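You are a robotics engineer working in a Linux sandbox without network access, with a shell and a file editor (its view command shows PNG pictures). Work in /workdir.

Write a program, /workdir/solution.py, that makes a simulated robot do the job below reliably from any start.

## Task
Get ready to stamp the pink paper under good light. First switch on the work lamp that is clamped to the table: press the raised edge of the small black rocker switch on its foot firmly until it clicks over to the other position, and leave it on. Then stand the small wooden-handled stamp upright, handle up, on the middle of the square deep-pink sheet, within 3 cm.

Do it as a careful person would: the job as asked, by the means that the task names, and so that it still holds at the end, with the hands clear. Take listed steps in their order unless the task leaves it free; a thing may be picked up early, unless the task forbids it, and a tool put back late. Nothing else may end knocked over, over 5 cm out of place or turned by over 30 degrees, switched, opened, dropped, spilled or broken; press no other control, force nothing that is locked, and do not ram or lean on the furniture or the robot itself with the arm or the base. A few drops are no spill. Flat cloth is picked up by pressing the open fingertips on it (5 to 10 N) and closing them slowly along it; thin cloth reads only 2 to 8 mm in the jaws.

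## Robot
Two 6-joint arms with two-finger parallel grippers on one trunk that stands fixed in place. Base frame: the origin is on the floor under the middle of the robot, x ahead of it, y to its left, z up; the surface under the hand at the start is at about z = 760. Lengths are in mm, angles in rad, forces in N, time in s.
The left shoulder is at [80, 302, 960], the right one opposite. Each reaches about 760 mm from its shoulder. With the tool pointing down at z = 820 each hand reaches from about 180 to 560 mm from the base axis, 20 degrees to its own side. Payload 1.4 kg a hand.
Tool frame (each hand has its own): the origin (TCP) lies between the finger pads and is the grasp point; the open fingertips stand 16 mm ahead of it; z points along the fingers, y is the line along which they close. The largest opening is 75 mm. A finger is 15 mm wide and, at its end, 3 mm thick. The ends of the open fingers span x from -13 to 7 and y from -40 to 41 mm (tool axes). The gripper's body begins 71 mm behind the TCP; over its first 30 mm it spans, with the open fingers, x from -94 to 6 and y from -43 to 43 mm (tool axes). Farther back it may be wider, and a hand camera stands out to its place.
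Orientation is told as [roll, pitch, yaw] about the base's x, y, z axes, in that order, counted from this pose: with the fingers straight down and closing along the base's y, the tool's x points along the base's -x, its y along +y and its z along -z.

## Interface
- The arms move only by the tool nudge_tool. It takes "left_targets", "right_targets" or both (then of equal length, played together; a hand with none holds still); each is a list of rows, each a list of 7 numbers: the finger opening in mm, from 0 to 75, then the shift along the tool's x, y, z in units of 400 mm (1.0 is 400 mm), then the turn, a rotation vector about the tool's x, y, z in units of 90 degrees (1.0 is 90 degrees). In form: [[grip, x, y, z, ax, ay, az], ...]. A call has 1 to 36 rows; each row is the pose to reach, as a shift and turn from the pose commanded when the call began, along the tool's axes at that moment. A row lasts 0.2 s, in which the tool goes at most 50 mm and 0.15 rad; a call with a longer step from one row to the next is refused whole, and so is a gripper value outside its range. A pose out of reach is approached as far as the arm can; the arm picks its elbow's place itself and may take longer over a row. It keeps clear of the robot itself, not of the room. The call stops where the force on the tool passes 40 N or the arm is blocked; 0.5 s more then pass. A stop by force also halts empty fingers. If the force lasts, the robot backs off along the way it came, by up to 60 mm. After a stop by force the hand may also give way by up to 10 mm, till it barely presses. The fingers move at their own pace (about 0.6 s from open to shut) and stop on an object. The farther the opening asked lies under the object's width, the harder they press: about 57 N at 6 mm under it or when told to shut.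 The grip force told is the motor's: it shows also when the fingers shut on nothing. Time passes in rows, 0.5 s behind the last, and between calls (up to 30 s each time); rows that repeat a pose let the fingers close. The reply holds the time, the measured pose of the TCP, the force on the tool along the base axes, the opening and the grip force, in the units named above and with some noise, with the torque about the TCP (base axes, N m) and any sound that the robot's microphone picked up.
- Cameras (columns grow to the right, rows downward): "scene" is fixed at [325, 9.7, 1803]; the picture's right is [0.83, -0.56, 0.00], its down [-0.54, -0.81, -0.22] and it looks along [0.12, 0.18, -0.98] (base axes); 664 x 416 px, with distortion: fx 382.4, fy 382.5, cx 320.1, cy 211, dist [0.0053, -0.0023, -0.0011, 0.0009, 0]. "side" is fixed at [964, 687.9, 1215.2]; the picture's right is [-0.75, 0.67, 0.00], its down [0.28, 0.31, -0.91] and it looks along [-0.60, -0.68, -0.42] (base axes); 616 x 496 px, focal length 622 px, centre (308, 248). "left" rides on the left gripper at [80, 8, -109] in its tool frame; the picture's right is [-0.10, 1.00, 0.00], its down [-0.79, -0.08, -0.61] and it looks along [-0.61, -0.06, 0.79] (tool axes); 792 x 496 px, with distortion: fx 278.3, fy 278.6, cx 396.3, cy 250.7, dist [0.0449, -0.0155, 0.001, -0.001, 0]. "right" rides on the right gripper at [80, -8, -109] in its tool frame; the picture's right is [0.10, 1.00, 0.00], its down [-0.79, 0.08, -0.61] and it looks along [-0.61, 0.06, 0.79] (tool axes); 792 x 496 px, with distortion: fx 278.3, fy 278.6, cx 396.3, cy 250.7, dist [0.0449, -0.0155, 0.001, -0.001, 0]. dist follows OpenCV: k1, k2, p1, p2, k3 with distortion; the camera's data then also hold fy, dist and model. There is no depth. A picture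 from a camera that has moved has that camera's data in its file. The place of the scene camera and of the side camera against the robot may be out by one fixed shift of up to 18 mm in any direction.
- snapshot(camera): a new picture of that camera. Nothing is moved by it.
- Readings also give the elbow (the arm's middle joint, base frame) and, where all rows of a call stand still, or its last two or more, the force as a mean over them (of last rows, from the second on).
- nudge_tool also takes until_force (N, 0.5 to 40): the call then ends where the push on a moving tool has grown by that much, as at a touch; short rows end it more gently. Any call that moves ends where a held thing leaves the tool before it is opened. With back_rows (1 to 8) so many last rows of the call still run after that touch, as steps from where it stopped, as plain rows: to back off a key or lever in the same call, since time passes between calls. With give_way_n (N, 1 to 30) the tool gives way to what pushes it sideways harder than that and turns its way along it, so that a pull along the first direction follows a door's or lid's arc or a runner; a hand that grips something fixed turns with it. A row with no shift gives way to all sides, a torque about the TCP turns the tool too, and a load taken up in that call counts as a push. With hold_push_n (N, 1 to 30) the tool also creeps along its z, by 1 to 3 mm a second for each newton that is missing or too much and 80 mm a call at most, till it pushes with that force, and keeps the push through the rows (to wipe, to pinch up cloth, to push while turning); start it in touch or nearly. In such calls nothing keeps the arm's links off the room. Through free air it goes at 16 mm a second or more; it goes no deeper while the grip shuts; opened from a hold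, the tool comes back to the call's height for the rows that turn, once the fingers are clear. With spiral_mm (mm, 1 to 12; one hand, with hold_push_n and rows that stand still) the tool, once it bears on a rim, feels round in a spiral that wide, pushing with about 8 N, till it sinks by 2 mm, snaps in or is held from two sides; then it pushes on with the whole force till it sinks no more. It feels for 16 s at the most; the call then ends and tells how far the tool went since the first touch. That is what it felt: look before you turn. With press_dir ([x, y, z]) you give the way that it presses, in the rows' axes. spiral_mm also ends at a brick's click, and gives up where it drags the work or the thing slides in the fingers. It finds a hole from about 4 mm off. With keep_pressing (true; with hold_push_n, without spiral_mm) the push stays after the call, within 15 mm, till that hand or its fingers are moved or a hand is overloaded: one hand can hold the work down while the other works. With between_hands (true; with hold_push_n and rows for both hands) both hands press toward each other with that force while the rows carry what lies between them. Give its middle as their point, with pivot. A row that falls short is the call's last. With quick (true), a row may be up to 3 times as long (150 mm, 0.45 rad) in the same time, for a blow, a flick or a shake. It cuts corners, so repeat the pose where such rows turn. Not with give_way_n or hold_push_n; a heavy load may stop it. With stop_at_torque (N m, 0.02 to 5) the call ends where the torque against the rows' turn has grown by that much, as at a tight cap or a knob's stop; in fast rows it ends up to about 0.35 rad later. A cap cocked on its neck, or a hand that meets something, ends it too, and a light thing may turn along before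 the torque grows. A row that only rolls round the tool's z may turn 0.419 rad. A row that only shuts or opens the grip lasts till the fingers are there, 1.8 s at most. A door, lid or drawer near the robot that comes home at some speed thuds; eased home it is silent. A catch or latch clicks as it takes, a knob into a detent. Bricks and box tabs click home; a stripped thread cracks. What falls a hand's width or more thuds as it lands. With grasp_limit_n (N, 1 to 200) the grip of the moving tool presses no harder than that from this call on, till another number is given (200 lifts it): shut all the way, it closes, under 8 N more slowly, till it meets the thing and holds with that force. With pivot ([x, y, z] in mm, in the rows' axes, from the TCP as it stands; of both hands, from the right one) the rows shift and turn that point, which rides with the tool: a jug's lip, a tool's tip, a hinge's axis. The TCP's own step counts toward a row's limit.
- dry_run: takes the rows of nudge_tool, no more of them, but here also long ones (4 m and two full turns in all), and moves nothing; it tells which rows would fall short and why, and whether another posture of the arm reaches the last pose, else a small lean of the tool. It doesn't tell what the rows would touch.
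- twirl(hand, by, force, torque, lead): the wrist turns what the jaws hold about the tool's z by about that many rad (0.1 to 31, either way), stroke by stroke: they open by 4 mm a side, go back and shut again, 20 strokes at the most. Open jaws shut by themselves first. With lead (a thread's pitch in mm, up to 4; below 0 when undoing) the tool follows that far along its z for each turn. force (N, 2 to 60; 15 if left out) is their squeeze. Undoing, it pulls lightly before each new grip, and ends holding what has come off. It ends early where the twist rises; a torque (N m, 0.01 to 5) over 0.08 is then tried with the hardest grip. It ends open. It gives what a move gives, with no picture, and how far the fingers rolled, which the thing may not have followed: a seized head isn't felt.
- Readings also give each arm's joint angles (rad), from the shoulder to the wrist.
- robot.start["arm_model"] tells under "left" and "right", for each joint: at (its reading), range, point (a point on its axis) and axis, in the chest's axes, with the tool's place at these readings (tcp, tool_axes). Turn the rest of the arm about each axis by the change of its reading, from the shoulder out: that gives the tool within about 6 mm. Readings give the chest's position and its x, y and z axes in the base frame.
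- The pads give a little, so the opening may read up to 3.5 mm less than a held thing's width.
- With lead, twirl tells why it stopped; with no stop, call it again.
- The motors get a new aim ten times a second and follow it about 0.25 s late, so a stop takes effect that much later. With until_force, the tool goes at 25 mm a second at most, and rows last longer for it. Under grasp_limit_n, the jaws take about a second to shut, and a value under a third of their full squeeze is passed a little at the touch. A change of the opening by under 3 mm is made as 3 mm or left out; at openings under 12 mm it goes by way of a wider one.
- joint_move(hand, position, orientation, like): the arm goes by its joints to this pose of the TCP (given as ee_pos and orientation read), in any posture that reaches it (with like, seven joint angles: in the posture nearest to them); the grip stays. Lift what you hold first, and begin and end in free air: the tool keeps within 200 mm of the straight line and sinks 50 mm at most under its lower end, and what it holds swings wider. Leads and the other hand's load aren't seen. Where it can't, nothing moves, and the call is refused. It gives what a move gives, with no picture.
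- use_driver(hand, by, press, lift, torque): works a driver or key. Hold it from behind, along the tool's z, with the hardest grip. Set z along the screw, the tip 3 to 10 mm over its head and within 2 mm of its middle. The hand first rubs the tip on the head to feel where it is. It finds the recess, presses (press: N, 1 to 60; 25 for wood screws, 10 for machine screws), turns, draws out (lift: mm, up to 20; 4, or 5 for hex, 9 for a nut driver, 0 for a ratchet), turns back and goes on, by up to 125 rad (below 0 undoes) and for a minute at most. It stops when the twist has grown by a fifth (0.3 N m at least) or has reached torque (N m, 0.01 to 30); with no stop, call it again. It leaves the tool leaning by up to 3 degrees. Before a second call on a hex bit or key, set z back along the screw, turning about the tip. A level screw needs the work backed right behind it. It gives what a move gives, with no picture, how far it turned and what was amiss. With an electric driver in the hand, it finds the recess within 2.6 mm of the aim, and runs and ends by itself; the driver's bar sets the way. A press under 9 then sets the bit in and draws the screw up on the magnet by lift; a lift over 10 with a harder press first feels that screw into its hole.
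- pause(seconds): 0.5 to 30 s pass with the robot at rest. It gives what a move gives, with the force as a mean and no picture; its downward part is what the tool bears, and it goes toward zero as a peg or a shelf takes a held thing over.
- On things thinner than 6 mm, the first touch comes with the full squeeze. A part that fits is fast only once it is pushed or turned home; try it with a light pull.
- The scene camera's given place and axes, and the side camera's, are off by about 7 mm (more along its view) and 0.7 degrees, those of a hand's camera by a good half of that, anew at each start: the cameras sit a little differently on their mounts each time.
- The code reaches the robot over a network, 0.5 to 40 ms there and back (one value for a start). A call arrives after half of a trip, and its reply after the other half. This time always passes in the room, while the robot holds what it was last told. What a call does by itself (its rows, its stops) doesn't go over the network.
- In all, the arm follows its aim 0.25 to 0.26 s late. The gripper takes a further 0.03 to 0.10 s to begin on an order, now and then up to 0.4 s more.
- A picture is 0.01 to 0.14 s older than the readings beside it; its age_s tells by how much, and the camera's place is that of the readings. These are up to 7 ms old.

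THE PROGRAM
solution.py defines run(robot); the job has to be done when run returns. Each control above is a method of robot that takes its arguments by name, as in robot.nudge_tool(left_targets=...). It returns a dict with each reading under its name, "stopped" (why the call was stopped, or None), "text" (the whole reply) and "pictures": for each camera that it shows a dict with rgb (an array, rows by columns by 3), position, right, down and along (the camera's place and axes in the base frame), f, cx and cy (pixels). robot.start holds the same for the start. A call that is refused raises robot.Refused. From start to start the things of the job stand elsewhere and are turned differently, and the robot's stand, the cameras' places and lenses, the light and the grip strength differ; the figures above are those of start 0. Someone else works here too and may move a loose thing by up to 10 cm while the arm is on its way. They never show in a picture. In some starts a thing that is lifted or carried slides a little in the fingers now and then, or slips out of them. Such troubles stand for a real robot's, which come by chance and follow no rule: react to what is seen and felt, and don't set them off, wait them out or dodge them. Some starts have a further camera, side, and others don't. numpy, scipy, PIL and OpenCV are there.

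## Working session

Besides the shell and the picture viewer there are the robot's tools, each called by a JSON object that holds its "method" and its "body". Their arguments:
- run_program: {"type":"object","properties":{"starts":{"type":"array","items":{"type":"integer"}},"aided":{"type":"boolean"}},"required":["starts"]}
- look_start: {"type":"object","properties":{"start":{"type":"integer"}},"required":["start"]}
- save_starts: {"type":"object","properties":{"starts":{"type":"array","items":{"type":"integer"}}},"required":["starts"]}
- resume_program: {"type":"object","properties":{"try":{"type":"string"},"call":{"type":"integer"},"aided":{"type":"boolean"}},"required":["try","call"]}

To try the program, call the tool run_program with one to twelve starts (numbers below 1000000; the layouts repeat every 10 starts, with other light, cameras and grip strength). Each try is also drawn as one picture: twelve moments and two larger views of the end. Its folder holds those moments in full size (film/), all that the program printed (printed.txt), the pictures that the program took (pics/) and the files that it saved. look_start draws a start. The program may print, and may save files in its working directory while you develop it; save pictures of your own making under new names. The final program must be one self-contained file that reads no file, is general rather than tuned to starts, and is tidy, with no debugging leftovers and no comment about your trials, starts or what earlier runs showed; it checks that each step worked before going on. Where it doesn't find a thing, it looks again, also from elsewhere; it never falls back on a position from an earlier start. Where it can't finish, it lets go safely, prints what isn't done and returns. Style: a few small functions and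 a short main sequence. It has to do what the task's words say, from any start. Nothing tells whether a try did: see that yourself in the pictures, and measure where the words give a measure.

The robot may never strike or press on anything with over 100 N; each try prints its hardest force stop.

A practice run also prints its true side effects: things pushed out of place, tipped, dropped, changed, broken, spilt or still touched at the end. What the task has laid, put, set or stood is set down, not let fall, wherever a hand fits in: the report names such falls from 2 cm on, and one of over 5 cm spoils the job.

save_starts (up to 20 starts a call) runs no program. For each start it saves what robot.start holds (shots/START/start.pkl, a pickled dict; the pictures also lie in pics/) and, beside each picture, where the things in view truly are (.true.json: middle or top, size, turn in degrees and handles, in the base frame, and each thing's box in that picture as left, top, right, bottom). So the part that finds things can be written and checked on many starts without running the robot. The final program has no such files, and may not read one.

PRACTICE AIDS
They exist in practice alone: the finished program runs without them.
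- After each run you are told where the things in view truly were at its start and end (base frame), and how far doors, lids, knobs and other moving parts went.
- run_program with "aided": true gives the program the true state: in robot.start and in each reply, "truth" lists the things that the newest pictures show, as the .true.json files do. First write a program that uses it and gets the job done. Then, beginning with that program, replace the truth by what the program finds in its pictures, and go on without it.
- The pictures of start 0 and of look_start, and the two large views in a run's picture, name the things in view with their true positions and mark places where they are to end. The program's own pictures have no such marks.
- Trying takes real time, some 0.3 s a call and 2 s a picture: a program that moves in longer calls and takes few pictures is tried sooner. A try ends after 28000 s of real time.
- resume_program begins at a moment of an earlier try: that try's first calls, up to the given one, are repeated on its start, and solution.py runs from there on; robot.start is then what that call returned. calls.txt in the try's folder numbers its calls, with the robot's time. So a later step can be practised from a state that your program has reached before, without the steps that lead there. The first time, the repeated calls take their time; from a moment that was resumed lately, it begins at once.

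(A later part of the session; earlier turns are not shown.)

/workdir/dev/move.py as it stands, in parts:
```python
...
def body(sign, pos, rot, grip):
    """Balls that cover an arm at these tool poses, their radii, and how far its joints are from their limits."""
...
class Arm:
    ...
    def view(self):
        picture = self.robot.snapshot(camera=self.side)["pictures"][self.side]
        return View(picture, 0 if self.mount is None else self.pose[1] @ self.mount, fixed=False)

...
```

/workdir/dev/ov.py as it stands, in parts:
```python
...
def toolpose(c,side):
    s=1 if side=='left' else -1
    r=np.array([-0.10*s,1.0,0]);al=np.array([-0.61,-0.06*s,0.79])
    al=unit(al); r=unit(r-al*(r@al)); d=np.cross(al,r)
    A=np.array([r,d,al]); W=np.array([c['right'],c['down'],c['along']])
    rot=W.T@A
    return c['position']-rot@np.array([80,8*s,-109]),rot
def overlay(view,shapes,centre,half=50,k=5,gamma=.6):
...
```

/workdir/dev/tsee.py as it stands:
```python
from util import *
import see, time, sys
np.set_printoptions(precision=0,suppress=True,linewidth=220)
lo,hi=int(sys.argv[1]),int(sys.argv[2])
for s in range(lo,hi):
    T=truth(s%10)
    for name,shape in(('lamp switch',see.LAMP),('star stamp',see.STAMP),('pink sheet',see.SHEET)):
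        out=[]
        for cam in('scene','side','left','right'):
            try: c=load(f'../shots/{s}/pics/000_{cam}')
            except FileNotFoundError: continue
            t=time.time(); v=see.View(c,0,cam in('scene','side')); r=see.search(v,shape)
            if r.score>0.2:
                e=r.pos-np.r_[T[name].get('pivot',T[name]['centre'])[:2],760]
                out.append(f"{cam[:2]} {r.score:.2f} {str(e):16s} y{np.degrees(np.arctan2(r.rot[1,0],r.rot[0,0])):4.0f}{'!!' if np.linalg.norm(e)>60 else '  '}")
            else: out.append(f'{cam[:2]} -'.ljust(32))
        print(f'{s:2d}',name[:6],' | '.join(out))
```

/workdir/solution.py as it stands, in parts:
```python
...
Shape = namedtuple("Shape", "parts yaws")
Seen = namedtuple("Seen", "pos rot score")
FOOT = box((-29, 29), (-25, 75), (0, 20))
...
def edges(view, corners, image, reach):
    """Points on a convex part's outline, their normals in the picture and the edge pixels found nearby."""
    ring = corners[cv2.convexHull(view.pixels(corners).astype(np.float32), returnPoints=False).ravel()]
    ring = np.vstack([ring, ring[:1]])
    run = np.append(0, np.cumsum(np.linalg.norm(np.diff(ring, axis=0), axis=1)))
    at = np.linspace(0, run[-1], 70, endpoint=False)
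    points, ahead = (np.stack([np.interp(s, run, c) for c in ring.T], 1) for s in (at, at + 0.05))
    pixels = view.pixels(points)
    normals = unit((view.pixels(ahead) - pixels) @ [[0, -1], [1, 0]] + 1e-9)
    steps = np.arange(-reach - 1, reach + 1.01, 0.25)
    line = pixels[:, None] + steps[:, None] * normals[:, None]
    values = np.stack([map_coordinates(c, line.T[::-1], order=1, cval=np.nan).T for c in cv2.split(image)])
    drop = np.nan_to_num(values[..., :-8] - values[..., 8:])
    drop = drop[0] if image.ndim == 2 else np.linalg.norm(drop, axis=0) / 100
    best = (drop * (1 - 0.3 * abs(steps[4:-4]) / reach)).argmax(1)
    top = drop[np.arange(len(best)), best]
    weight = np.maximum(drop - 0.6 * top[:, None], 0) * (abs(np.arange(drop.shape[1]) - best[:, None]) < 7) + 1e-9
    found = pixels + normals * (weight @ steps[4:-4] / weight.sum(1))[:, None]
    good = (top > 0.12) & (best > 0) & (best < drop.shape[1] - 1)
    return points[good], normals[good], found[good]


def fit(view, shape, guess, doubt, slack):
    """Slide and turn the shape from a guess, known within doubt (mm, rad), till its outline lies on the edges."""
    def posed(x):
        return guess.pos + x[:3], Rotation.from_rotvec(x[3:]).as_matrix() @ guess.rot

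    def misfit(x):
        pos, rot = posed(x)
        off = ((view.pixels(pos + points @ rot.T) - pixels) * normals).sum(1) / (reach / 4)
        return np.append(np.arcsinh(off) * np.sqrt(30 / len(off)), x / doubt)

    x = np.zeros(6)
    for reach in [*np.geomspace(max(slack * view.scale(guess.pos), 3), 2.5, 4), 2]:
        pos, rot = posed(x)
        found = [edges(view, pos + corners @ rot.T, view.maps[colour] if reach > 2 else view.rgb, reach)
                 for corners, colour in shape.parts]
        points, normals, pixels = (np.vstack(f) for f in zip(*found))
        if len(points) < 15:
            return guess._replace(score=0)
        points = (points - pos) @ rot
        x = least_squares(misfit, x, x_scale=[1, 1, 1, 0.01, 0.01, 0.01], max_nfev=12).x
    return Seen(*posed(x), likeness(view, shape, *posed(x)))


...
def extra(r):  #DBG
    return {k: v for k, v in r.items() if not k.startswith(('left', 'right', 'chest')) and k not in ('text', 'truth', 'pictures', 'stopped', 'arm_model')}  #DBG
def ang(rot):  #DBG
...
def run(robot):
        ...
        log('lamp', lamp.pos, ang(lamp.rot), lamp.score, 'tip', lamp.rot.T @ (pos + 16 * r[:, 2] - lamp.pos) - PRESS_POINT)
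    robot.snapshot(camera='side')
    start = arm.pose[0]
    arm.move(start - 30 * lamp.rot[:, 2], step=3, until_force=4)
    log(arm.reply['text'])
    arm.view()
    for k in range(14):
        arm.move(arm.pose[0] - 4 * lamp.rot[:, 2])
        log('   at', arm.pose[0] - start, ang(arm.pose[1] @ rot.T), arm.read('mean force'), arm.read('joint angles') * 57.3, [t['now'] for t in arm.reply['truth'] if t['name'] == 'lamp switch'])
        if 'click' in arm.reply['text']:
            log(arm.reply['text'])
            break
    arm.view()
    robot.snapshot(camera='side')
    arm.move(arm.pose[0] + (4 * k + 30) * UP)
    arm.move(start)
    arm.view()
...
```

View /tmp/a.png

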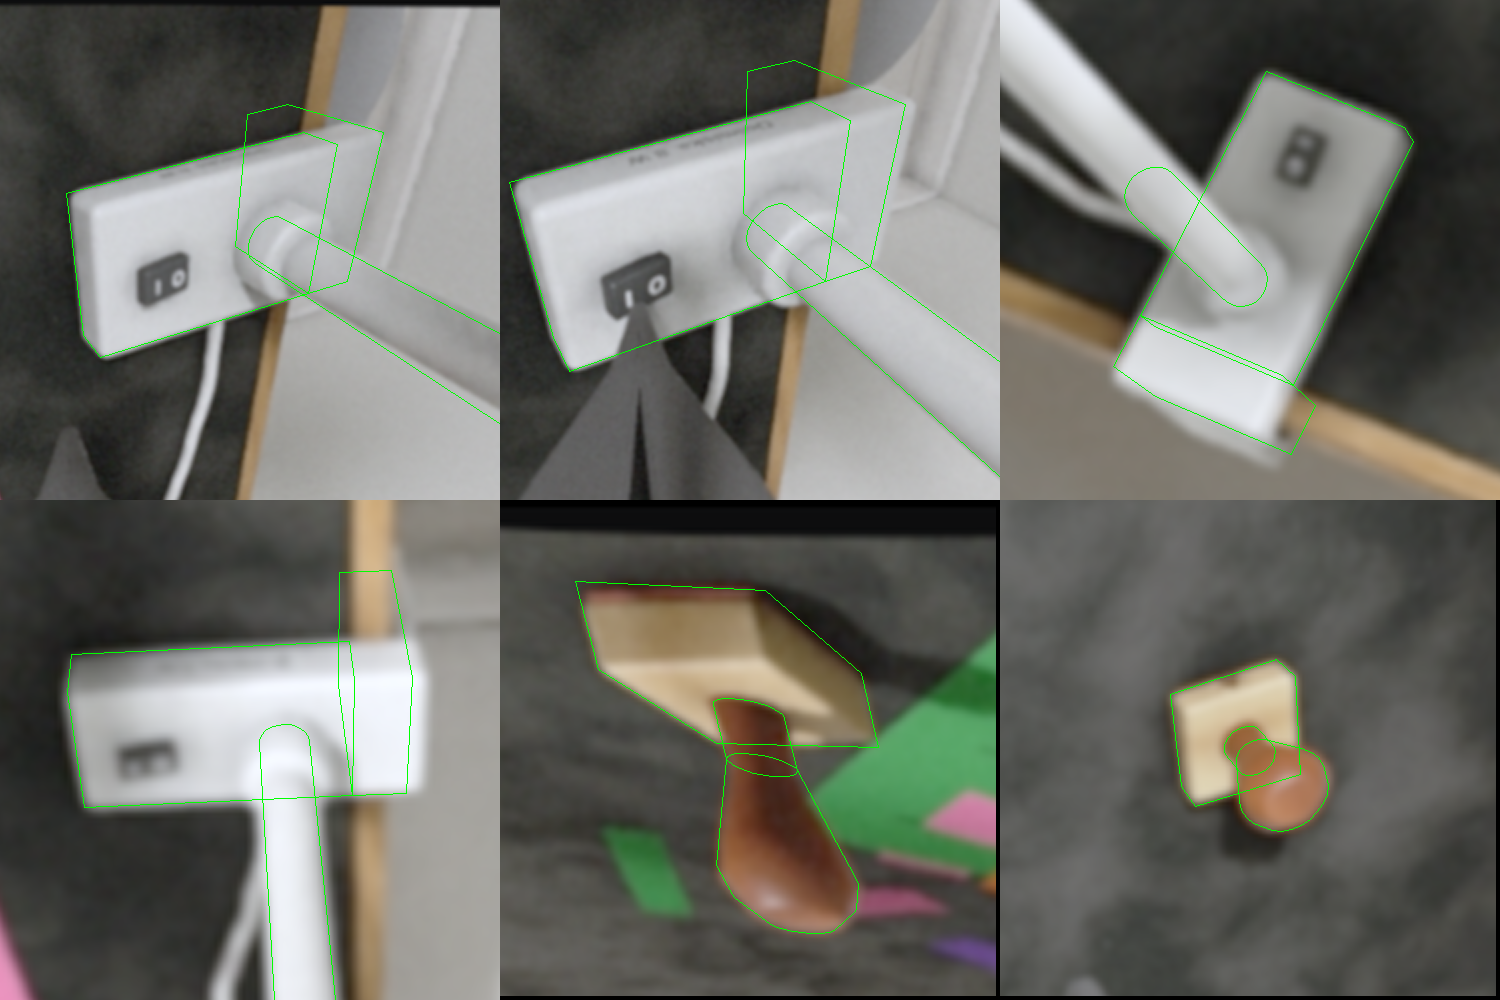

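```bash
cd /workdir/dev; cat > see.py <<'E'
import itertools
from collections import namedtuple

import cv2
import numpy as np
from scipy.ndimage import map_coordinates
from scipy.optimize import least_squares
from scipy.spatial.transform import Rotation

TABLE = 760.0
UP = np.array([0.0, 0.0, 1.0])
FLAT = 1 - UP
norm = np.linalg.norm


def unit(v):
    return v / norm(v, axis=-1, keepdims=True)


def dot(a, b):
    return (a * b).sum(-1, keepdims=True)


def turn(axes, degrees):
    return Rotation.from_euler(axes, degrees, degrees=True).as_matrix()


def bearing(v):
    return np.degrees(np.arctan2(v[1], v[0]))


def upright(rot):
    return turn("z", bearing(rot[:, 0]))


def box(*sides):
    return np.array(list(itertools.product(*sides)), float)


def lathe(*profile):
    a = np.linspace(0, 2 * np.pi, 24, endpoint=False)
    return np.vstack([np.c_[r * np.cos(a), r * np.sin(a), np.full(24, z)] for r, z in profile])


def rocker(degrees):
    return box((-7, 7), (-10, 10), (0.5, 6)) @ turn("x", degrees).T + 23 * UP


Shape = namedtuple("Shape", "name parts yaws enough rods", defaults=((), 0, ()))
Seen = namedtuple("Seen", "pos rot score")

FOOT = box((-29, 29), (-25, 98), (0, 20))
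LAMP = Shape("lamp", [(FOOT, "white"), (rocker(-12), "black")], range(0, 360, 15), 0.55,
             [((0, 50, 0), (0, 50, 495), 26), ((0, 50, 495), (0, -380, 495), 32), ((-60, -403, 455), (60, -403, 455), 70)])
LIT_LAMP = LAMP._replace(parts=[(FOOT, "white"), (rocker(12), "black")])
RAISED_EDGE = np.array([0, -6.5, 30])
STAMP = Shape("stamp", [(box((-17, 17), (-17, 17), (1, 16)), "wood"), (lathe((6, 16), (5.5, 28)), "brown"),
                        (lathe((5.5, 28), (12.5, 51), (11, 57), (6, 62)), "brown")], range(0, 90, 15), 0.5,
              [((0, 0, 10), (0, 0, 35), 30)])
KNOB = 50 * UP
SHEET = Shape("pink sheet", [(box((-74, 74), (-74, 74), (0,)), "pink")], range(0, 90, 15), 0.6)
FINGER = np.array([(6, 37.8, 15), (6, 40, 15), (-4, 37.5, 15), (6, 43.5, -4), (-20, 37.7, -2)])
FINGERS = Shape("fingers", [(FINGER, "black"), (FINGER * [1, -1, 1], "black")], enough=0.4)


class View:
    """A picture freed of distortion and colour cast, with a map for each colour that is looked for."""

    def __init__(self, picture, shift=0, fixed=True):
        self.fixed = fixed
        self.place = np.array(picture["position"]) + shift
        self.axes = np.array([picture["right"], picture["down"], picture["along"]])
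        self.focal = np.array([picture["f"], picture.get("fy", picture["f"])])
        self.centre = np.array([picture["cx"], picture["cy"]])
        lens = np.vstack([np.c_[np.diag(self.focal), self.centre], UP])
        rgb = cv2.undistort(picture["rgb"], lens, np.array(picture.get("dist", [0.0] * 5), float))
        rgb = cv2.GaussianBlur(rgb.astype(np.float32), (0, 0), 0.7) + 2
        lit = rgb[rgb.mean(2) > 40][::7]
        self.rgb = rgb = rgb / np.median(lit / lit.mean(1, keepdims=True), 0)
        hue, sat, val = cv2.split(cv2.cvtColor(rgb, cv2.COLOR_RGB2HSV))
        coloured = sat * val > 14
        white = rgb.min(2)
        maps = {"pink": coloured & (hue > 312) & (hue < 348) & (sat > 0.33),
                "brown": coloured & (hue > 5) & (hue < 24.5) & (sat > 0.33) & (sat < 1.22 - hue / 55),
                "wood": coloured & (hue > 24.5) & (hue < 47) & (sat > 0.2) & (sat < 0.75),
                "white": white / 150, "black": -white / 150}
        self.maps = {name: m.astype(np.float32) for name, m in maps.items()}

    def pixels(self, points):
        local = (points - self.place) @ self.axes.T
        return self.centre + self.focal * local[..., :2] / np.maximum(local[..., 2:], 5)

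    def ray(self, pixel):
        return unit(np.append((pixel - self.centre) / self.focal, 1) @ self.axes)

    def scale(self, point):
        return self.focal[0] / max((point - self.place) @ self.axes[2], 50)


def likeness(view, shape, pos, rot):
    """How well the picture matches the shape drawn at this pose, from 0 to 1."""
    outlines = [view.pixels(pos + corners @ rot.T) for corners, _ in shape.parts]
    rim = int(np.clip(0.1 * np.ptp(shape.parts[0][0][:, 0]) * view.scale(pos) + 2, 3, 20))
    low = np.maximum(np.vstack(outlines).min(0) - rim, 0).astype(int)
    high = np.minimum(np.vstack(outlines).max(0) + rim + 2, view.rgb.shape[1::-1]).astype(int)
    if (high - low).min() < 8:
        return 0
    colours = list(dict.fromkeys(colour for _, colour in shape.parts))
    label = np.zeros((high - low)[::-1], np.uint8)
    for outline, (_, colour) in zip(outlines, shape.parts):
        hull = cv2.convexHull(np.round(8 * (outline - low)).astype(np.int32))
        cv2.fillConvexPoly(label, hull, 1 + colours.index(colour), shift=3)
    scores = []
    for k, colour in enumerate(colours):
        inside = (label == k + 1).astype(np.uint8)
        near = cv2.dilate(inside, np.ones((2 * rim + 1,) * 2, np.uint8)) > 0
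        seen = view.maps[colour][low[1]:high[1], low[0]:high[0]][near]
        if inside.sum() < 8 or inside[near].all() or seen.std() < 0.03:
            return 0
        scores.append(max(np.corrcoef(inside[near], seen)[0, 1], 0))
    return np.prod(scores) ** (1 / len(scores))


def edges(view, corners, image, reach):
    """Points on a convex part's outline, their normals in the picture and the edge pixels found nearby."""
    ring = corners[cv2.convexHull(view.pixels(corners).astype(np.float32), returnPoints=False).ravel()]
    ring = np.vstack([ring, ring[:1]])
    length = np.append(0, np.cumsum(norm(np.diff(ring, axis=0), axis=1)))
    at = np.linspace(0, length[-1], 70, endpoint=False)
    points, ahead = (np.stack([np.interp(s, length, c) for c in ring.T], 1) for s in (at, at + 0.05))
    pixels = view.pixels(points)
    normals = unit((view.pixels(ahead) - pixels) @ [[0, -1], [1, 0]] + 1e-9)
    steps = np.arange(-reach - 1, reach + 1.01, 0.25)
    across = pixels[:, None] + steps[:, None] * normals[:, None]
    values = np.stack([map_coordinates(c, across.T[::-1], order=1, cval=np.nan).T for c in cv2.split(image)])
    drop = np.nan_to_num(values[..., :-8] - values[..., 8:])
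    drop = drop[0] if image.ndim == 2 else norm(drop, axis=0) / 100
    best = (drop * (1 - 0.3 * abs(steps[4:-4]) / reach)).argmax(1)
    top = drop[np.arange(len(best)), best]
    weight = np.maximum(drop - 0.6 * top[:, None], 0) * (abs(np.arange(drop.shape[1]) - best[:, None]) < 7) + 1e-9
    found = pixels + normals * (weight @ steps[4:-4] / weight.sum(1))[:, None]
    good = (top > 0.12) & (best > 0) & (best < drop.shape[1] - 1)
    return points[good], normals[good], found[good]


def fit(view, shape, guess, doubt, slack):
    """Slide and turn the shape from a guess, known within doubt (mm, rad), till its outline lies on the edges."""
    def posed(x):
        return guess.pos + x[:3], Rotation.from_rotvec(x[3:]).as_matrix() @ guess.rot

    def misfit(x):
        pos, rot = posed(x)
        off = ((view.pixels(pos + points @ rot.T) - pixels) * normals).sum(1) / (reach / 4)
        return np.append(np.arcsinh(off) * np.sqrt(30 / len(off)), x / doubt)

    x = np.zeros(6)
    for reach in [*np.geomspace(max(slack * view.scale(guess.pos), 3), 2.5, 4), 2]:
        pos, rot = posed(x)
        found = [edges(view, pos + corners @ rot.T, view.maps[colour] if reach > 2 else view.rgb, reach)
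                 for corners, colour in shape.parts]
        points, normals, pixels = (np.vstack(f) for f in zip(*found))
        if len(points) < 15:
            return guess._replace(score=0)
        points = (points - pos) @ rot
        x = least_squares(misfit, x, x_scale=[1, 1, 1, 0.01, 0.01, 0.01], max_nfev=12).x
    return Seen(*posed(x), likeness(view, shape, *posed(x)))


def blobs(view, colour):
    """Middles and areas of the patches of a colour; black ones count only on white and off the gripper's body."""
    mask = view.maps[colour] > 0.5
    if colour == "black":
        white = view.maps["white"]
        size = int(22 * view.focal[0] / max(view.place[2] - TABLE, 120)) | 1
        around = cv2.morphologyEx(white, cv2.MORPH_CLOSE, np.ones((size + 4, size + 4), np.uint8))
        mask = (white < 0.7 * around) & (around > 0.35)
        if not view.fixed:
            mask[int(view.centre[1] + 0.3 * view.focal[1]):] = False
    _, _, stats, centres = cv2.connectedComponentsWithStats(mask.astype(np.uint8))
    return [(c, area) for c, area in zip(centres[1:], stats[1:, 4]) if area > 8]


def climb(view, shape, guess):
    """Improve a guess by ever smaller shifts and turns."""
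    ways = np.eye(3)[:2] if view.fixed else np.vstack([view.axes[:2], 2 * unit(guess.pos - view.place)])
    size = np.ptp(shape.parts[0][0][:, 0])
    for share in (0.2, 0.2, 0.2, 0.1, 0.1, 0.1, 0.05, 0.05):
        poses = [(guess.pos + share * size * way, guess.rot) for way in [*ways, *-ways]]
        poses += [(guess.pos, turn("z", share * way) @ guess.rot) for way in (-60, 60)]
        guess = max(guess, *(Seen(*pose, likeness(view, shape, *pose)) for pose in poses), key=lambda g: g.score)
    return guess


def search(view, shape, near=None):
    """The best match of a shape in a picture; near is where it was last seen."""
    corners, colour = shape.parts[-1]
    middle = corners.mean(0)[2] * UP
    guesses = []
    for pixel, area in blobs(view, colour):
        ray = view.ray(pixel)
        distances = [(TABLE + middle[2] - view.place[2]) / min(ray[2], -0.01)]
        for distance in distances + ([norm(near.pos + middle - view.place)] if near else []):
            pos = view.place + distance * ray - middle
            expected = cv2.contourArea(cv2.convexHull(view.pixels(pos + corners).astype(np.float32)))
            if 150 < pos[0] < 950 and abs(pos[1]) < 700 and abs(pos[2] - TABLE) < 80 and 0.15 < area / (expected + 1) < 2.5:
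                options = [Seen(pos, rot, likeness(view, shape, pos, rot)) for rot in turn("z", np.c_[shape.yaws])]
                guesses.append(max(options, key=lambda g: g.score))
    guesses = sorted(guesses, key=lambda g: -g.score)[:4]
    if near:
        guesses.append(Seen(near.pos, upright(near.rot), likeness(view, shape, near.pos, upright(near.rot))))
    doubt = [100, 100, 6, 0.01, 0.01, 1] if view.fixed else [100, 100, 20, 0.05, 0.05, 1]
    slack = 0.15 * np.ptp(shape.parts[0][0][:, 0])
    fits = [fit(view, shape, climb(view, shape, guess), doubt, slack) for guess in guesses]
    return max(fits, key=lambda g: g.score, default=Seen(None, None, 0))
E
sed -i "s/for cam in('scene','side','left','right')/for cam in('scene','left','right')/" tsee.py
(python3 tsee.py 0 10 > /tmp/t0.txt & python3 tsee.py 10 20 > /tmp/t1.txt; wait); cat /tmp/t0.txt /tmp/t1.txt | sort -k2,2 -s
```

```text
 0 lamp s sc 0.79 [-6. -3.  2.]    y  -0   | le 0.69 [ -0. -15.  -7.] y  -6   | ri -                            
 1 lamp s sc 0.87 [ 2. -5.  3.]    y  -1   | le 0.86 [-13. -13.   0.] y   0   | ri 0.31 [  28. -631.    2.] y-166!!
 2 lamp s sc 0.84 [-26.   6.   0.] y   1   | le 0.84 [-1. 26. 12.]    y   5   | ri 0.40 [ 105. -729.  -21.] y  59!!
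 3 lamp s sc 0.73 [ -8. -14.   1.] y  -1   | le 0.65 [  5. -13.   7.] y  -3   | ri 0.42 [-237.  186.  -75.] y -86!!
 4 lamp s sc 0.78 [-10.  21.  -3.] y  -0   | le 0.53 [ 27.  13. -60.] y-176!! | ri 0.44 [-268.   78.   14.] y -89!!
 5 lamp s sc 0.34 [-211.  259.   -6.] y 166!! | le 0.85 [ 6. 17. 19.]    y   2   | ri 0.82 [-16.  12. -11.] y   5  
 6 lamp s sc 0.79 [-21.  12.   1.] y  -0   | le 0.68 [-20.  25. -18.] y   3   | ri -                            
 7 lamp s sc 0.88 [-3. -6. -9.]    y  -0   | le 0.44 [-135.  449.  -52.] y 133!! | ri 0.46 [-92. 160.  19.] y-126!!
 8 lamp s sc 0.88 [-2. -2.  5.]    y  -1   | le 0.81 [ 6.  8. 11.]    y   2   | ri 0.41 [ -94. -257.  -32.] y -79!!
 9 lamp s sc 0.83 [-6. 15. -0.]    y   0   | le 0.82 [-12.  11. -15.] y   2   | ri 0.38 [  85. -750.   -7.] y  56!!
10 lamp s sc 0.77 [-3.  7.  0.]    y  -1   | le 0.63 [-17. -12.  17.] y  -6   | ri 0.37 [-174. -781.   34.] y-120!!
11 lamp s sc 0.67 [13.  5.  7.]    y   0   | le 0.87 [-15.  -9.   4.] y   1   | ri 0.62 [16. 27. 19.]    y  -4  
12 lamp s sc 0.82 [-4. 17.  0.]    y   0   | le 0.87 [14.  9.  1.]    y   4   | ri 0.40 [  88. -738.   -1.] y  53!!
13 lamp s sc 0.74 [ 6. -3.  0.]    y   0   | le 0.64 [  2. -16.  19.] y  -1   | ri -                            
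14 lamp s sc 0.78 [7. 2. 7.]       y   2   | le 0.69 [-12.  28.  -7.] y  -1   | ri 0.38 [ -54. -466.   26.] y-116!!
15 lamp s sc 0.86 [-22. -11.   2.] y   0   | le 0.85 [10. 12. 15.]    y   3   | ri 0.43 [  26. -171.   27.] y-171!!
16 lamp s sc 0.79 [3. 2. 1.]       y  -1   | le 0.45 [23. -9.  4.]    y   2   | ri 0.38 [-361. -143.   -9.] y 166!!
17 lamp s sc 0.88 [ -1. -10.   2.] y   1   | le 0.39 [-167.  437.  -25.] y 133!! | ri 0.50 [  35. -546.  -14.] y -28!!
18 lamp s sc 0.83 [-12.   3.   7.] y   1   | le 0.85 [22.  5.  0.]    y   1   | ri 0.79 [-28.  42.   9.] y   6  
19 lamp s sc 0.87 [2. 1. 6.]       y   0   | le 0.83 [-26.   9.  -1.] y   2   | ri 0.79 [  6.  -6. -18.] y   1  
 0 pink s sc 0.89 [-8. -4.  4.]    y   5   | le 0.87 [-25. -22.  -2.] y   1   | ri 0.97 [-41.   5. -37.] y   8  
 1 pink s sc 0.93 [-2. -7.  3.]    y   4   | le -                             | ri 0.67 [105. 157. -38.] y   0!!
 2 pink s sc 0.70 [-25.  12.  -5.] y   6   | le 0.56 [34. 65. -9.]    y  28!! | ri 0.89 [-19.  -0.  12.] y   7  
 3 pink s sc 0.74 [-11. -15.   1.] y   4   | le 0.58 [ 30.  10. -12.] y  25   | ri 0.89 [ 3. 29. 24.]    y   7  
 4 pink s sc 0.94 [-11.  23.  -6.] y   5   | le 0.79 [ -9.  -5. -29.] y   6   | ri 0.92 [-23. -28. -24.] y   3  
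 5 pink s sc 0.96 [-7.  2.  7.]    y   5   | le 0.50 [134.  31. -55.] y  24!! | ri 0.92 [ 93.  33. -97.] y  10!!
 6 pink s sc 0.90 [-21.  13.  -6.] y   5   | le 0.62 [ 21.  27. -53.] y  10!! | ri 0.93 [ 4. 14. 12.]    y   8  
 7 pink s sc 0.96 [ -1.  -6. -19.] y   5   | le -                             | ri 0.94 [-17.  21.   5.] y   5  
 8 pink s sc 0.95 [-4. -3.  5.]    y   4   | le 0.56 [13. 18. 16.]    y   8   | ri 0.93 [-29.  18.  27.] y   9  
 9 pink s sc 0.93 [-6. 16.  2.]    y   6   | le 0.62 [ 10.  13. -44.] y   8   | ri 0.95 [-2. -8. -9.]    y   4  
10 pink s sc 0.92 [-9.  2.  8.]    y   5   | le 0.85 [-27. -18.   8.] y   1   | ri 0.96 [-42.  -6. -52.] y   7!!
11 pink s sc 0.94 [10.  6. -9.]    y   5   | le 0.48 [ 54.  17. -62.] y  33!! | ri 0.84 [ 37.  18. -12.] y   1  
12 pink s sc 0.71 [-5. 19. -8.]    y   4   | le 0.60 [13. 26. 16.]    y  10   | ri 0.87 [-23.  -2.   6.] y   7  
13 pink s sc 0.96 [ 3. -1. -7.]    y   5   | le 0.80 [ -1. -16.  25.] y   4   | ri 0.92 [-3. 21. 29.]    y   7  
14 pink s sc 0.92 [8. 5. 3.]       y   6   | le 0.63 [  3.  29. -30.] y   7   | ri 0.93 [-23. -18. -23.] y   3  
15 pink s sc 0.94 [-22. -11.  -0.] y   5   | le -                             | ri 0.97 [-30.   3.  -8.] y   9  
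16 pink s sc 0.90 [1. 1. 2.]       y   4   | le 0.77 [ 4. 27. 23.]    y   8   | ri 0.89 [ 2. 10.  2.]    y   8  
17 pink s sc 0.93 [-2. -8.  5.]    y   5   | le -                             | ri 0.91 [-1. 14. -4.]    y   5  
18 pink s sc 0.95 [-13.   5.   2.] y   5   | le 0.62 [20. 17. 17.]    y   9   | ri 0.47 [ 39.  13. -45.] y  61!!
19 pink s sc 0.97 [2. 1. 6.]       y   5   | le 0.55 [  3.  11. -38.] y  10   | ri 0.86 [ 48.  -8. -54.] y   3!!
 0 star s sc 0.59 [-4. -1.  3.]    y   4   | le 0.88 [-29.   4.  -7.] y   6   | ri -                            
 1 star s sc 0.71 [-3. -3.  1.]    y  55   | le 0.82 [ -0. -23.  11.] y  58   | ri 0.88 [14. 12. 11.]    y  55  
 2 star s sc 0.71 [-22.   8.   1.] y  14   | le 0.80 [21.  5.  0.]    y  15   | ri -                            
 3 star s sc 0.75 [-10. -10.   0.] y  62   | le 0.64 [  8. -18.  -2.] y  56   | ri 0.78 [17. 23. 10.]    y  65  
 4 star s sc -                             | le -                             | ri 0.79 [-14. -13.   5.] y  61  
 5 star s sc 0.79 [-4.  3. -2.]    y  20   | le 0.82 [19.  6.  3.]    y  24   | ri 0.81 [-11.  -2.  -2.] y  25  
 6 star s sc 0.85 [-16.  12.   1.] y  24   | le 0.85 [-6. 11. -0.]    y  27   | ri 0.88 [ 9. -5.  5.]    y  26  
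 7 star s sc 0.77 [-1. -1. -4.]    y  18   | le 0.82 [38. 17. -4.]    y  18   | ri 0.82 [-13.  19.   8.] y  14  
 8 star s sc 0.78 [-2. -1.  0.]    y  14   | le 0.85 [25. -1. -1.]    y  20   | ri -                            
 9 star s sc 0.77 [-0. 12.  0.]    y  56   | le 0.88 [  5.  -8. -18.] y  61   | ri -                            
10 star s sc 0.73 [-5.  4. -2.]    y   6   | le 0.85 [-25.   3.  -5.] y   5   | ri -                            
11 star s sc 0.79 [12. 11. -2.]    y  58   | le 0.85 [ -5. -14.  18.] y  58   | ri 0.80 [-7. 23.  3.]    y  55  
12 star s sc 0.81 [-4. 21. -1.]    y  10   | le 0.83 [26. -4.  0.]    y  14   | ri -                            
13 star s sc 0.82 [ 4.  1. -0.]    y  60   | le -                             | ri 0.76 [12. 17. 16.]    y  64  
14 star s sc 0.77 [ 8. -1. -3.]    y  55   | le 0.89 [ -1.  18. -19.] y  64   | ri 0.84 [-19.  -6.   5.] y  62  
15 star s sc 0.75 [-20. -11.  -1.] y  21   | le 0.81 [21.  2.  4.]    y  24   | ri -                            
16 star s sc 0.79 [4. 4. 1.]       y  24   | le -                             | ri 0.84 [ 5. -8.  3.]    y  25  
17 star s sc 0.82 [  1. -12.  -1.] y  17   | le 0.83 [33. 20. -5.]    y  18   | ri 0.77 [-7. 13.  6.]    y  14  
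18 star s sc 0.80 [-13.   6.  -2.] y  12   | le 0.82 [29. -1.  1.]    y  19   | ri 0.81 [-19.  31.   2.] y  21  
19 star s sc 0.74 [ 3. -1. -2.]    y  58   | le 0.85 [ -6. -10.  -3.] y  61   | ri 0.84 [ -4. -10.   2.] y  57  
```

```bash
cd /workdir/dev; sed -i 's/range(0, 360, 15), 0.55,/range(0, 360, 15), 0.6,/' see.py
cat > move.py <<'E'


DOWN = np.diag([-1.0, 1.0, -1.0])
SIDES = {"left": 1, "right": -1}
OPEN = 75


class Failed(Exception):
    pass


def aim(yaw, tilt, roll=0):
    """Tool axes: fingers down, leant forward by tilt and to the left by roll, turned by yaw (degrees)."""
    return turn("xyz", np.stack(np.broadcast_arrays(roll, np.negative(tilt), yaw), -1)) @ DOWN


def body(base, pos, rot, grip):
    """Balls that cover an arm at these tool poses, their radii, and how far its joints are from their limits."""
    x, z = rot[..., 0], rot[..., 2]
    wrist = pos - 44 * x - 166 * z
    out = unit((wrist - base) * FLAT)
    across = np.cross(UP, out)
    link = unit(z - dot(z, across) * across)
    ahead = np.cross(link, across)
    shoulder, knuckle = base + 20 * out, wrist - 74 * link
    span = norm(knuckle - shoulder, axis=1, keepdims=True)
    way = (knuckle - shoulder) / span
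    along = np.minimum((span ** 2 + 264 ** 2 - 252 ** 2) / (2 * span), 264)
    elbow = shoulder + along * way + np.sqrt(264 ** 2 - along ** 2) * np.cross(way, across)
    bend = np.arctan2(dot(np.cross(knuckle - elbow, link), across), dot(knuckle - elbow, link))
    roll = np.arccos(np.clip(dot(-x, ahead), -1, 1))
    angles = np.hstack([1.54 - abs(bend - 0.24), 2 - roll, 0.9 - abs(dot(z, across))])
    spare = np.hstack([516 - span, span - 95, 200 * angles]).min(1)
    w, sign = grip / 2, np.sign(base[1])
    half = np.array([(0, w + 2, 10, 7), (-10, w + 2, -15, 14), (-8, w + 10, -50, 16), (-90, w + 2, -58, 10),
                     (-8, 33, -80, 14), (-80, 33, -80, 14)])
    hand = np.vstack([half, half * [1, -1, 1, 1], [(-44, 0, -depth, 31) for depth in (110, 140, 170, 200)],
                      [(40, 4 * sign, -118, 8), (87, 8 * sign, -118, 15)]])
    links = [wrist + 45 * ahead, wrist + 65 * ahead, *np.linspace(knuckle, elbow, 7), *np.linspace(elbow, shoulder, 7)[1:4]]
    balls = np.hstack([pos[..., None, :] + hand[:, :3] @ rot.transpose(0, 2, 1), np.stack(links, 1)])
    return balls, np.append(hand[:, 3], [40] * len(links)), spare


def line(start, end, count):
    """Evenly spaced tool poses after start, up to end."""
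    share = np.arange(1, count + 1)[:, None] / count
    spin = Rotation.from_matrix(end[1] @ start[1].T).as_rotvec()
    return start[0] + share * (end[0] - start[0]), Rotation.from_rotvec(share * spin).as_matrix() @ start[1]


class Arm:
    """One arm with its camera. The room, which both share, holds what stands in their way as rods."""

    def __init__(self, robot, side, room):
        self.robot, self.side, self.room = robot, side, room
        self.base = np.array([60, 300 * SIDES[side], 960])
        self.reply, self.grip, self.mount, self.loaded = robot.start, OPEN, None, False

    def read(self, name):
        return np.array(self.reply[f"{self.side}_{name}"], float)

    @property
    def pos(self):
        return self.read("ee_pos")

    @property
    def rot(self):
        return Rotation.from_euler("xyz", self.read("orientation")).as_matrix() @ DOWN

    def view(self):
        reply = self.robot.snapshot(camera=self.side)
        TRUTH[:] = reply.get('truth', [])  #DBG
        keep(reply, self)  #DBG
        return View(reply["pictures"][self.side], 0 if self.mount is None else self.rot @ self.mount, fixed=False)

    def move(self, pos, rot):
        """One straight move, slow with a load; returns what was heard."""
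        shift = self.rot.T @ (pos - self.pos)
        spin = Rotation.from_matrix(self.rot.T @ rot).as_rotvec()
        count = max(norm(shift) / 30, norm(spin) / 0.1) * (2 if self.loaded else 1)
        shares = [*np.linspace(0, 1, int(min(count, 33)) + 2)[1:], 1, 1]
        rows = [[self.grip, *(s * shift / 400).tolist(), *(s * spin / (np.pi / 2)).tolist()] for s in shares]
        self.reply = self.robot.nudge_tool(**{f"{self.side}_targets": rows})
        log('  move', self.side[0], pos, 'err', self.pos - pos, ang(self.rot @ rot.T), 'F', self.read('wrist_force'), 'w', self.read('width'), self.reply['stopped'] or '', extra(self.reply))  #DBG
        balls, radii, _ = body(self.base, self.pos, self.rot[None], self.grip)
        self.room[self.side] = [(b, b, r + 25) for b, r in zip(balls[0], radii)]
        if self.reply["stopped"]:
            raise Failed(f"the {self.side} arm was {self.reply['stopped']}")
        return self.reply.get("heard") or ""

    def margins(self, pos, rot, grip):
        """For each pose, the distances to spare from the room and from the joint limits."""
        balls, radii, spare = body(self.base, pos, rot, grip)
        trunk = norm(np.maximum(abs(balls - [55, 0, 845]) - [120, 420, 32], 0), axis=-1)
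        gaps = [balls[..., 2] - TABLE - 8, trunk - 8]
        for owner, rods in self.room.items():
            for a, b, radius in rods if owner != self.side else []:
                share = np.clip(dot(balls - a, b - a) / (dot(b - a, b - a) + 1e-6), 0, 1)
                gaps.append(norm(balls - a - share * (b - a), axis=-1) - radius)
        return (np.min(gaps, 0) - radii).min(1), spare

    def ease(self, pos, rot, grip, *offsets):
        """How well each pose suits the arm, there and at some offsets; below 0 it is blocked or out of reach."""
        clear, spare = np.min([self.margins(pos + offset, rot, grip) for offset in (0, *offsets)], 0)
        return np.where(np.minimum(clear, spare) < 0, np.minimum(clear, spare), 2 * np.minimum(clear, 15) + np.minimum(spare, 35))

    def travel(self, pos, rot):
        """Go to a pose, by way of another one if the straight line is not clear."""
        start, end = (self.pos, self.rot), (pos, rot)
        here, there = np.min(self.margins(*map(np.array, zip(start, end)), self.grip), 0)
        (middle, _), (halfway, _) = line(start, end, 2)
        offsets = sorted(box((0, -100, 100, -200), (0, -120, 120), (0,) if self.loaded else (0, 60)), key=norm)
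        routes = [[end]] + [[(middle + offset, axes), end] for offset in offsets for axes in (halfway, self.rot, rot)]
        for route in routes if there > -10 else []:
            legs = [line(a, b, 20) for a, b in zip([start, *route], route)]
            if np.min([self.margins(*leg, self.grip) for leg in legs]) >= min(10, here, there) - 3:
                log(' travel', self.side, 'legs', len(route), 'here/there', here, there) if len(route) > 1 or min(here, there) < 5 else 0  #DBG
                for leg in route:
                    self.move(*leg)
                return
        log(' no way', self.side, pos, here, there)  #DBG
        raise Failed(f"the {self.side} arm has no clear way")

    def swing(self, heading, radius, height, tilt):
        """Go to the clearest of a few poses about the shoulder; heading is in degrees outward."""
        yaws = SIDES[self.side] * (heading + np.array([0, 15, -15, 30, -30]))
        pos = self.base * FLAT + height * UP + radius * turn("z", yaws[:, None])[..., 0]
        best = self.ease(pos, aim(yaws, tilt), self.grip).argmax()
        if norm(pos[best] - self.pos) > 15:
            self.travel(pos[best], aim(yaws[best], tilt))

    def park(self):
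        self.swing(25, 250, 910, 0)

    def calibrate(self):
        """Find how the camera sits on the hand from the open fingers, held up against the wall."""
        for heading in (-25, 0, -50):
            if self.mount is None:
                self.grip = OPEN
                self.swing(heading, 330, 950, 62)
                fingers = fit(self.view(), FINGERS, Seen(self.pos, self.rot, 0), [6, 6, 6, 0.005, 0.005, 0.005], 8)
                log('fingers', self.side, self.rot.T @ (self.pos - fingers.pos), fingers.score)  #DBG
                if fingers.score > FINGERS.enough:
                    self.mount = self.rot.T @ (self.pos - fingers.pos)

    def press(self, force, depth):
        """Feel down in short steps till a click, this force or this depth; then let the soft joints relax."""
        start, rot, sent, heard = self.pos, self.rot, np.zeros(3), ""
        try:
            while "click" not in heard and start[2] - self.pos[2] < depth and -sent[2] < depth + 5 * force:
                push = self.read("wrist_force")[2]
                if push > force:
                    break
                step = 0.7 * (start - self.pos) * FLAT - (3 if push < 4 else 5) * UP
                sent += step
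                heard = self.move(self.pos + step, self.rot)
        finally:
            log('pressed: sunk', self.pos - start, 'sent', sent, heard)  #DBG
            self.move(2 * self.pos - start - sent, self.rot)
        return "click" in heard
E
cat > job.py <<'E'


def note(room, shape, thing):
    room[shape.name] = [(thing.pos + upright(thing.rot) @ a, thing.pos + upright(thing.rot) @ b, radius)
                        for a, b, radius in shape.rods]


def survey(robot, arms):
    """Pictures from above with the arms drawn back, then from each hand at a few places."""
    for arm in arms:
        arm.park()
    yield View(robot.snapshot(camera="scene")["pictures"]["scene"])
    for heading, arm in itertools.product((-40, -5, -70), arms):
        arm.swing(heading, 260, 980, 0)
        view = arm.view()
        arm.park()
        yield view


def find(views, room, *shapes):
    """Each of the things, from the first picture that shows it well."""
    found = {}
    for view in views:
        for shape in shapes:
            if shape.name not in found and (thing := search(view, shape)).score > shape.enough:
                found[shape.name] = thing
                note(room, shape, thing)
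                log('found', shape.name, view.fixed, thing.pos, thing.score)  #DBG
        if len(found) == len(shapes):
            return [found[shape.name] for shape in shapes]
    raise Failed("not in sight: " + ", ".join(shape.name for shape in shapes if shape.name not in found))


def close_in(arm, shape, thing, point, rot, offsets):
    """Bring the hand by stages to offsets from a point of a thing, steering by its camera; returns the thing."""
    for offset in offsets:
        for _ in range(5):
            arm.travel(thing.pos + thing.rot @ point + offset, rot)
            seen = search(arm.view(), shape, thing)
            log('see', shape.name, seen.pos, None if seen.pos is None else ang(seen.rot), seen.score)  #DBG
            if seen.score < shape.enough or norm(seen.pos - thing.pos) > 15 + 0.5 * norm(offset):
                raise Failed(f"the {shape.name} is not where it was seen")
            thing = seen
            if shape is LAMP:
                note(arm.room, shape, thing)
            miss = thing.pos + thing.rot @ point + offset - arm.pos
            log('   miss', miss)  #DBG
            if norm(miss * [1, 1, 0.5]) < max(2.5, 0.3 * norm(offset) - 5):
                break
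        else:
            raise Failed(f"the hand does not settle at the {shape.name}")
    return thing


def plan_press(arms, lamp):
    """The arm and the tool axes that reach the switch best, leaning as little as they may."""
    yaw, tilt, roll = box(range(-30, 31, 5), range(0, 56, 5), range(0, 36, 5)).T
    rot = upright(lamp.rot) @ aim(yaw, tilt, roll)
    pos = lamp.pos + upright(lamp.rot) @ RAISED_EDGE - 16 * rot[..., 2]
    ease = np.array([arm.ease(pos, rot, 0, 30 * UP) for arm in arms])
    merit = np.where(ease > 0, ease + 100 - 0.5 * np.hypot(tilt, roll) - 0.2 * abs(yaw), ease)
    which, k = np.unravel_index(merit.argmax(), merit.shape)
    log('plan press', arms[which].side, yaw[k], tilt[k], roll[k], ease[which, k], arms[which].margins(pos[k], rot[[k]], 0))  #DBG
    return arms[which], rot[k]


def switch_on(robot, arms):
    lamp, = find(survey(robot, arms), arms[0].room, LAMP)
    arm, rot = plan_press(arms, lamp)
    arm.calibrate()
    arm.grip = 0
    point = RAISED_EDGE - 16 * upright(lamp.rot).T @ rot[:, 2]
    stages = np.array([(0, -50, 60), (0, -15, 35), (0, 0, 14)]) @ upright(lamp.rot).T
    lamp = close_in(arm, LAMP, lamp, point, rot, stages)
    clicked = arm.press(30, 26)
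    arm.view()  #DBG
    arm.move(arm.pos + 25 * UP, rot)
    arm.travel(lamp.pos + lamp.rot @ point + stages[1], rot)
    view = arm.view()
    lit, unlit = (search(view, shape, lamp).score for shape in (LIT_LAMP, LAMP))
    log('switch: clicked', clicked, 'lit', lit, 'unlit', unlit, [t['now'] for t in TRUTH if t['name'] == 'lamp switch'])  #DBG
    if lit < unlit - 0.02 or not (clicked or lit > max(unlit + 0.02, LAMP.enough)):
        raise Failed("the switch has not gone over")


def plan_carry(arms, stamp, sheet):
    """The arm, its axes at the stamp and at the goal, and the goal: the sheet, or else a place on the way to it."""
    tilt, twist = np.meshgrid(np.arange(0, 61, 3), np.arange(-60, 61, 10), indexing="ij")

    def best_twist(arm, place, short):
        out = unit((place - arm.base) * FLAT)
        rot = aim(bearing(out) + twist.ravel(), tilt.ravel())
        ease = arm.ease(place * FLAT + TABLE * UP + KNOB - short * out, rot, OPEN, 60 * UP - 60 * rot[..., 2] * FLAT).reshape(tilt.shape)
        merit = np.where(ease > 0, ease - 0.2 * abs(twist), -np.inf)
        return merit.max(1), rot.reshape(*tilt.shape, 3, 3)[np.arange(len(merit)), merit.argmax(1)]

    for share, short in ((1, 0), (1, 12), (0.5, 0), (0.25, 0)):
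        goal = stamp.pos + share * (sheet.pos - stamp.pos)
        options = []
        for arm in arms:
            (taking, takes), (setting, sets) = best_twist(arm, stamp.pos, 0), best_twist(arm, goal, short)
            options += zip(np.minimum(taking, setting) - 0.2 * tilt[:, 0], itertools.repeat(arm), takes, sets)
        merit, arm, take, put = max(options, key=lambda option: option[0])
        if merit > -np.inf:
            log('plan carry', arm.side, share, short, merit, ang(take @ DOWN), ang(put @ DOWN))  #DBG
            return arm, take, put, None if share == 1 else goal
    raise Failed("the stamp is out of reach")


def within_reach(arm, pos, rot):
    """The point nearest to pos, on the line to the shoulder, that the hand reaches with these axes."""
    points = pos - np.arange(0, 200, 2)[:, None] * unit((pos - arm.base) * FLAT)
    return points[(body(arm.base, points, np.tile(rot, (len(points), 1, 1)), 0)[2] > 2).argmax()]


def pick_up(arm, stamp, rot):
    """Take the stamp by its knob and lift it clear of the table; returns the height at which it was taken."""
    back = -rot[:, 2] * FLAT
    arm.calibrate()
    arm.grip = OPEN
    close_in(arm, STAMP, stamp, KNOB, rot, [60 * UP + 60 * back, 20 * UP + 25 * back, np.zeros(3)])
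    height = arm.pos[2]
    arm.grip, arm.loaded = 0, True
    for _ in range(2):
        arm.move(arm.pos, arm.rot)
    check_hold(arm)
    arm.view()  #DBG
    arm.move(arm.pos + LIFT * UP, rot)
    check_hold(arm)
    return height


def check_hold(arm):
    if not 8 < arm.read("width") < 30:
        arm.loaded = False
        raise Failed("the stamp is not in the fingers")


def carry(arm, sheet, rot, height):
    """Bring the stamp over the middle of the sheet, looking at the sheet on the way."""
    for short in (130, 60, 0, 0):
        ahead = unit(rot[:, 2] * FLAT - rot[:, 0] * FLAT)
        arm.travel(within_reach(arm, sheet.pos * FLAT + (height + LIFT) * UP - short * ahead, rot), rot)
        check_hold(arm)
        view = arm.view()
        seen = search(view, SHEET, sheet)
        log('see sheet', seen.pos, None if seen.pos is None else ang(seen.rot), seen.score)  #DBG
        held = search(view, STAMP, Seen(arm.pos - KNOB, np.eye(3), 0))  #DBG
        log('   held', None if held.pos is None else (held.pos + held.rot @ KNOB - arm.pos, ang(held.rot)), held.score)  #DBG
        if seen.score > SHEET.enough:
            sheet = seen
    return sheet


def let_go(arm):
    """Set down what is held, open the fingers and draw them back."""
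    if arm.loaded:
        arm.press(4, LIFT + 25)
        arm.view()  #DBG
        arm.grip, arm.loaded = OPEN, False
        for _ in range(2):
            arm.move(arm.pos, arm.rot)
    arm.grip = OPEN
    arm.move(arm.pos + 60 * UP - 60 * arm.rot[:, 2] * FLAT, arm.rot)


def stand_stamp(robot, arms):
    room = arms[0].room
    stamp, sheet = find(survey(robot, arms), room, STAMP, SHEET)
    del room[STAMP.name]
    arm, take, put, relay = plan_carry(arms, stamp, sheet)
    height = pick_up(arm, stamp, take)
    if relay is None:
        sheet = carry(arm, sheet, put, height)
    else:
        arm.travel(relay * FLAT + (height + LIFT) * UP, put)
    let_go(arm)
    view = arm.view()
    stamp, sheet = search(view, STAMP, sheet), search(view, SHEET, sheet)
    log('after', stamp.pos, stamp.score, sheet.pos, sheet.score)  #DBG
    arm.move(arm.pos + 30 * UP - 60 * arm.rot[:, 2] * FLAT, arm.rot)
    view = arm.view()
    stamp, sheet = search(view, STAMP, sheet), search(view, SHEET, sheet)
    log('after', stamp.pos, stamp.score, sheet.pos, sheet.score)  #DBG
    stamp, sheet = find(survey(robot, arms), room, STAMP, SHEET)
    log('RESULT', stamp.pos - sheet.pos)  #DBG


LIFT = 30


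def run(robot):
    room = {}
    arms = [Arm(robot, side, room) for side in SIDES]
    for shape in (LAMP, STAMP):
        try:
            find((View(robot.start["pictures"][name], 0, name == "scene") for name in ("scene", *SIDES)), room, shape)
        except Failed:
            pass
    switch_on(robot, arms)
    stand_stamp(robot, arms)
E
cat > dbg.py <<'E'
TRUTH = []  #DBG
def log(*a):  #DBG
    with np.printoptions(precision=1, suppress=True, linewidth=200):  #DBG
        print(*[round(float(x), 2) if isinstance(x, (float, np.floating)) or getattr(x, 'ndim', 1) == 0 else x for x in a])  #DBG
def extra(r):  #DBG
    return ' '.join(f'{k}={v}' for k, v in r.items() if not k.startswith(('left', 'right', 'chest', 'stopped')) and k not in ('text', 'truth', 'pictures', 'stopped', 'arm_model'))  #DBG
def ang(rot):  #DBG
    return Rotation.from_matrix(rot).as_euler('xyz', degrees=True)  #DBG
def keep(reply, arm):  #DBG
    import json  #DBG
    with open('views.jsonl', 'a') as f:  #DBG
        print(json.dumps(dict(side=arm.side, place=list(map(float, reply['pictures'][arm.side]['position'])), pos=arm.pos.tolist(), rot=arm.rot.tolist(), mount=None if arm.mount is None else arm.mount.tolist(), loaded=arm.loaded, truth=reply.get('truth'))), file=f)  #DBG
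E
cat > mk.sh <<'E'
#!/bin/bash
cd /workdir/dev; cat see.py dbg.py move.py job.py $1 > ../solution.py; python3 -m py_compile ../solution.py && wc -l ../solution.py
E
chmod +x mk.sh; ./mk.sh
cat > tplan.py <<'E'
import sys; sys.path.insert(0,'..')
from solution import *
import solution
L={0:((635,360),(389,64)),1:((485,210),(394,-110)),2:((485,210),(297,53)),3:((585,110),(567,-122)),4:((585,10),(333,-191)),5:((485,210),(319,107)),6:((585,10),(316,-154)),7:((535,160),(367,-22)),8:((485,260),(392,97)),9:((485,260),(251,-82))}
class R: start={}
if __name__=='__main__':
  for k,(sw,st) in L.items():
    room={}; arms=[Arm(R,s,room) for s in SIDES]
    lamp=Seen(np.array([*sw,760.]),np.eye(3),1); note(room,LAMP,lamp)
    print(k,end=' '); plan_press(arms,lamp)
    plan_carry(arms,Seen(np.array([*st,760.]),np.eye(3),1),Seen(lamp.pos+[135,-150,0],np.eye(3),1))
E
python3 tplan.py
```

```text
587 ../solution.py
0 plan press left 0.0 30.0 20.0 65.0 (array([19.3]), array([40.6]))
plan carry left 1 0 15.41 [  0.  -60.  -35.7] [  0.  -60.   -7.2]
1 plan press left 0.0 5.0 20.0 65.0 (array([18.3]), array([45.8]))
plan carry left 1 0 57.2 [  0.  -39.  -50.8] [  0.  -39.  -23.2]
2 plan press left 0.0 5.0 20.0 65.0 (array([18.3]), array([45.8]))
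plan carry left 1 0 55.2 [  0.  -39.  -56.2] [  0.  -39.  -23.2]
3 plan press left -15.0 30.0 15.0 65.0 (array([15.7]), array([46.]))
plan carry right 1 0 22.25 [  0.  -57.   19.3] [  0.  -57.   21.5]
4 plan press right 0.0 30.0 20.0 64.96 (array([19.3]), array([39.7]))
plan carry right 1 0 47.6 [  0.  -57.   51.8] [  0.  -57.   13.6]
5 plan press left 0.0 5.0 20.0 65.0 (array([18.3]), array([45.8]))
plan carry left 1 0 55.2 [ -0.  -39.  -46.7] [  0.  -39.  -23.2]
6 plan press right 0.0 30.0 20.0 64.96 (array([19.3]), array([39.7]))
plan carry right 1 0 47.6 [ -0.  -57.   59.7] [  0.  -57.   13.6]
7 plan press left 0.0 20.0 15.0 65.0 (array([16.4]), array([49.2]))
plan carry left 1 0 53.6 [  0.  -57.  -46.4] [ -0.  -57.  -25.4]
8 plan press left 0.0 0.0 20.0 65.0 (array([18.9]), array([42.6]))
plan carry left 1 0 57.8 [  0.  -36.  -31.4] [  0.  -36.  -18.7]
9 plan press left 0.0 0.0 20.0 65.0 (array([18.9]), array([42.6]))
plan carry left 1 0 48.4 [   0.   -33.  -113.4] [  0.  -33.  -18.7]
```

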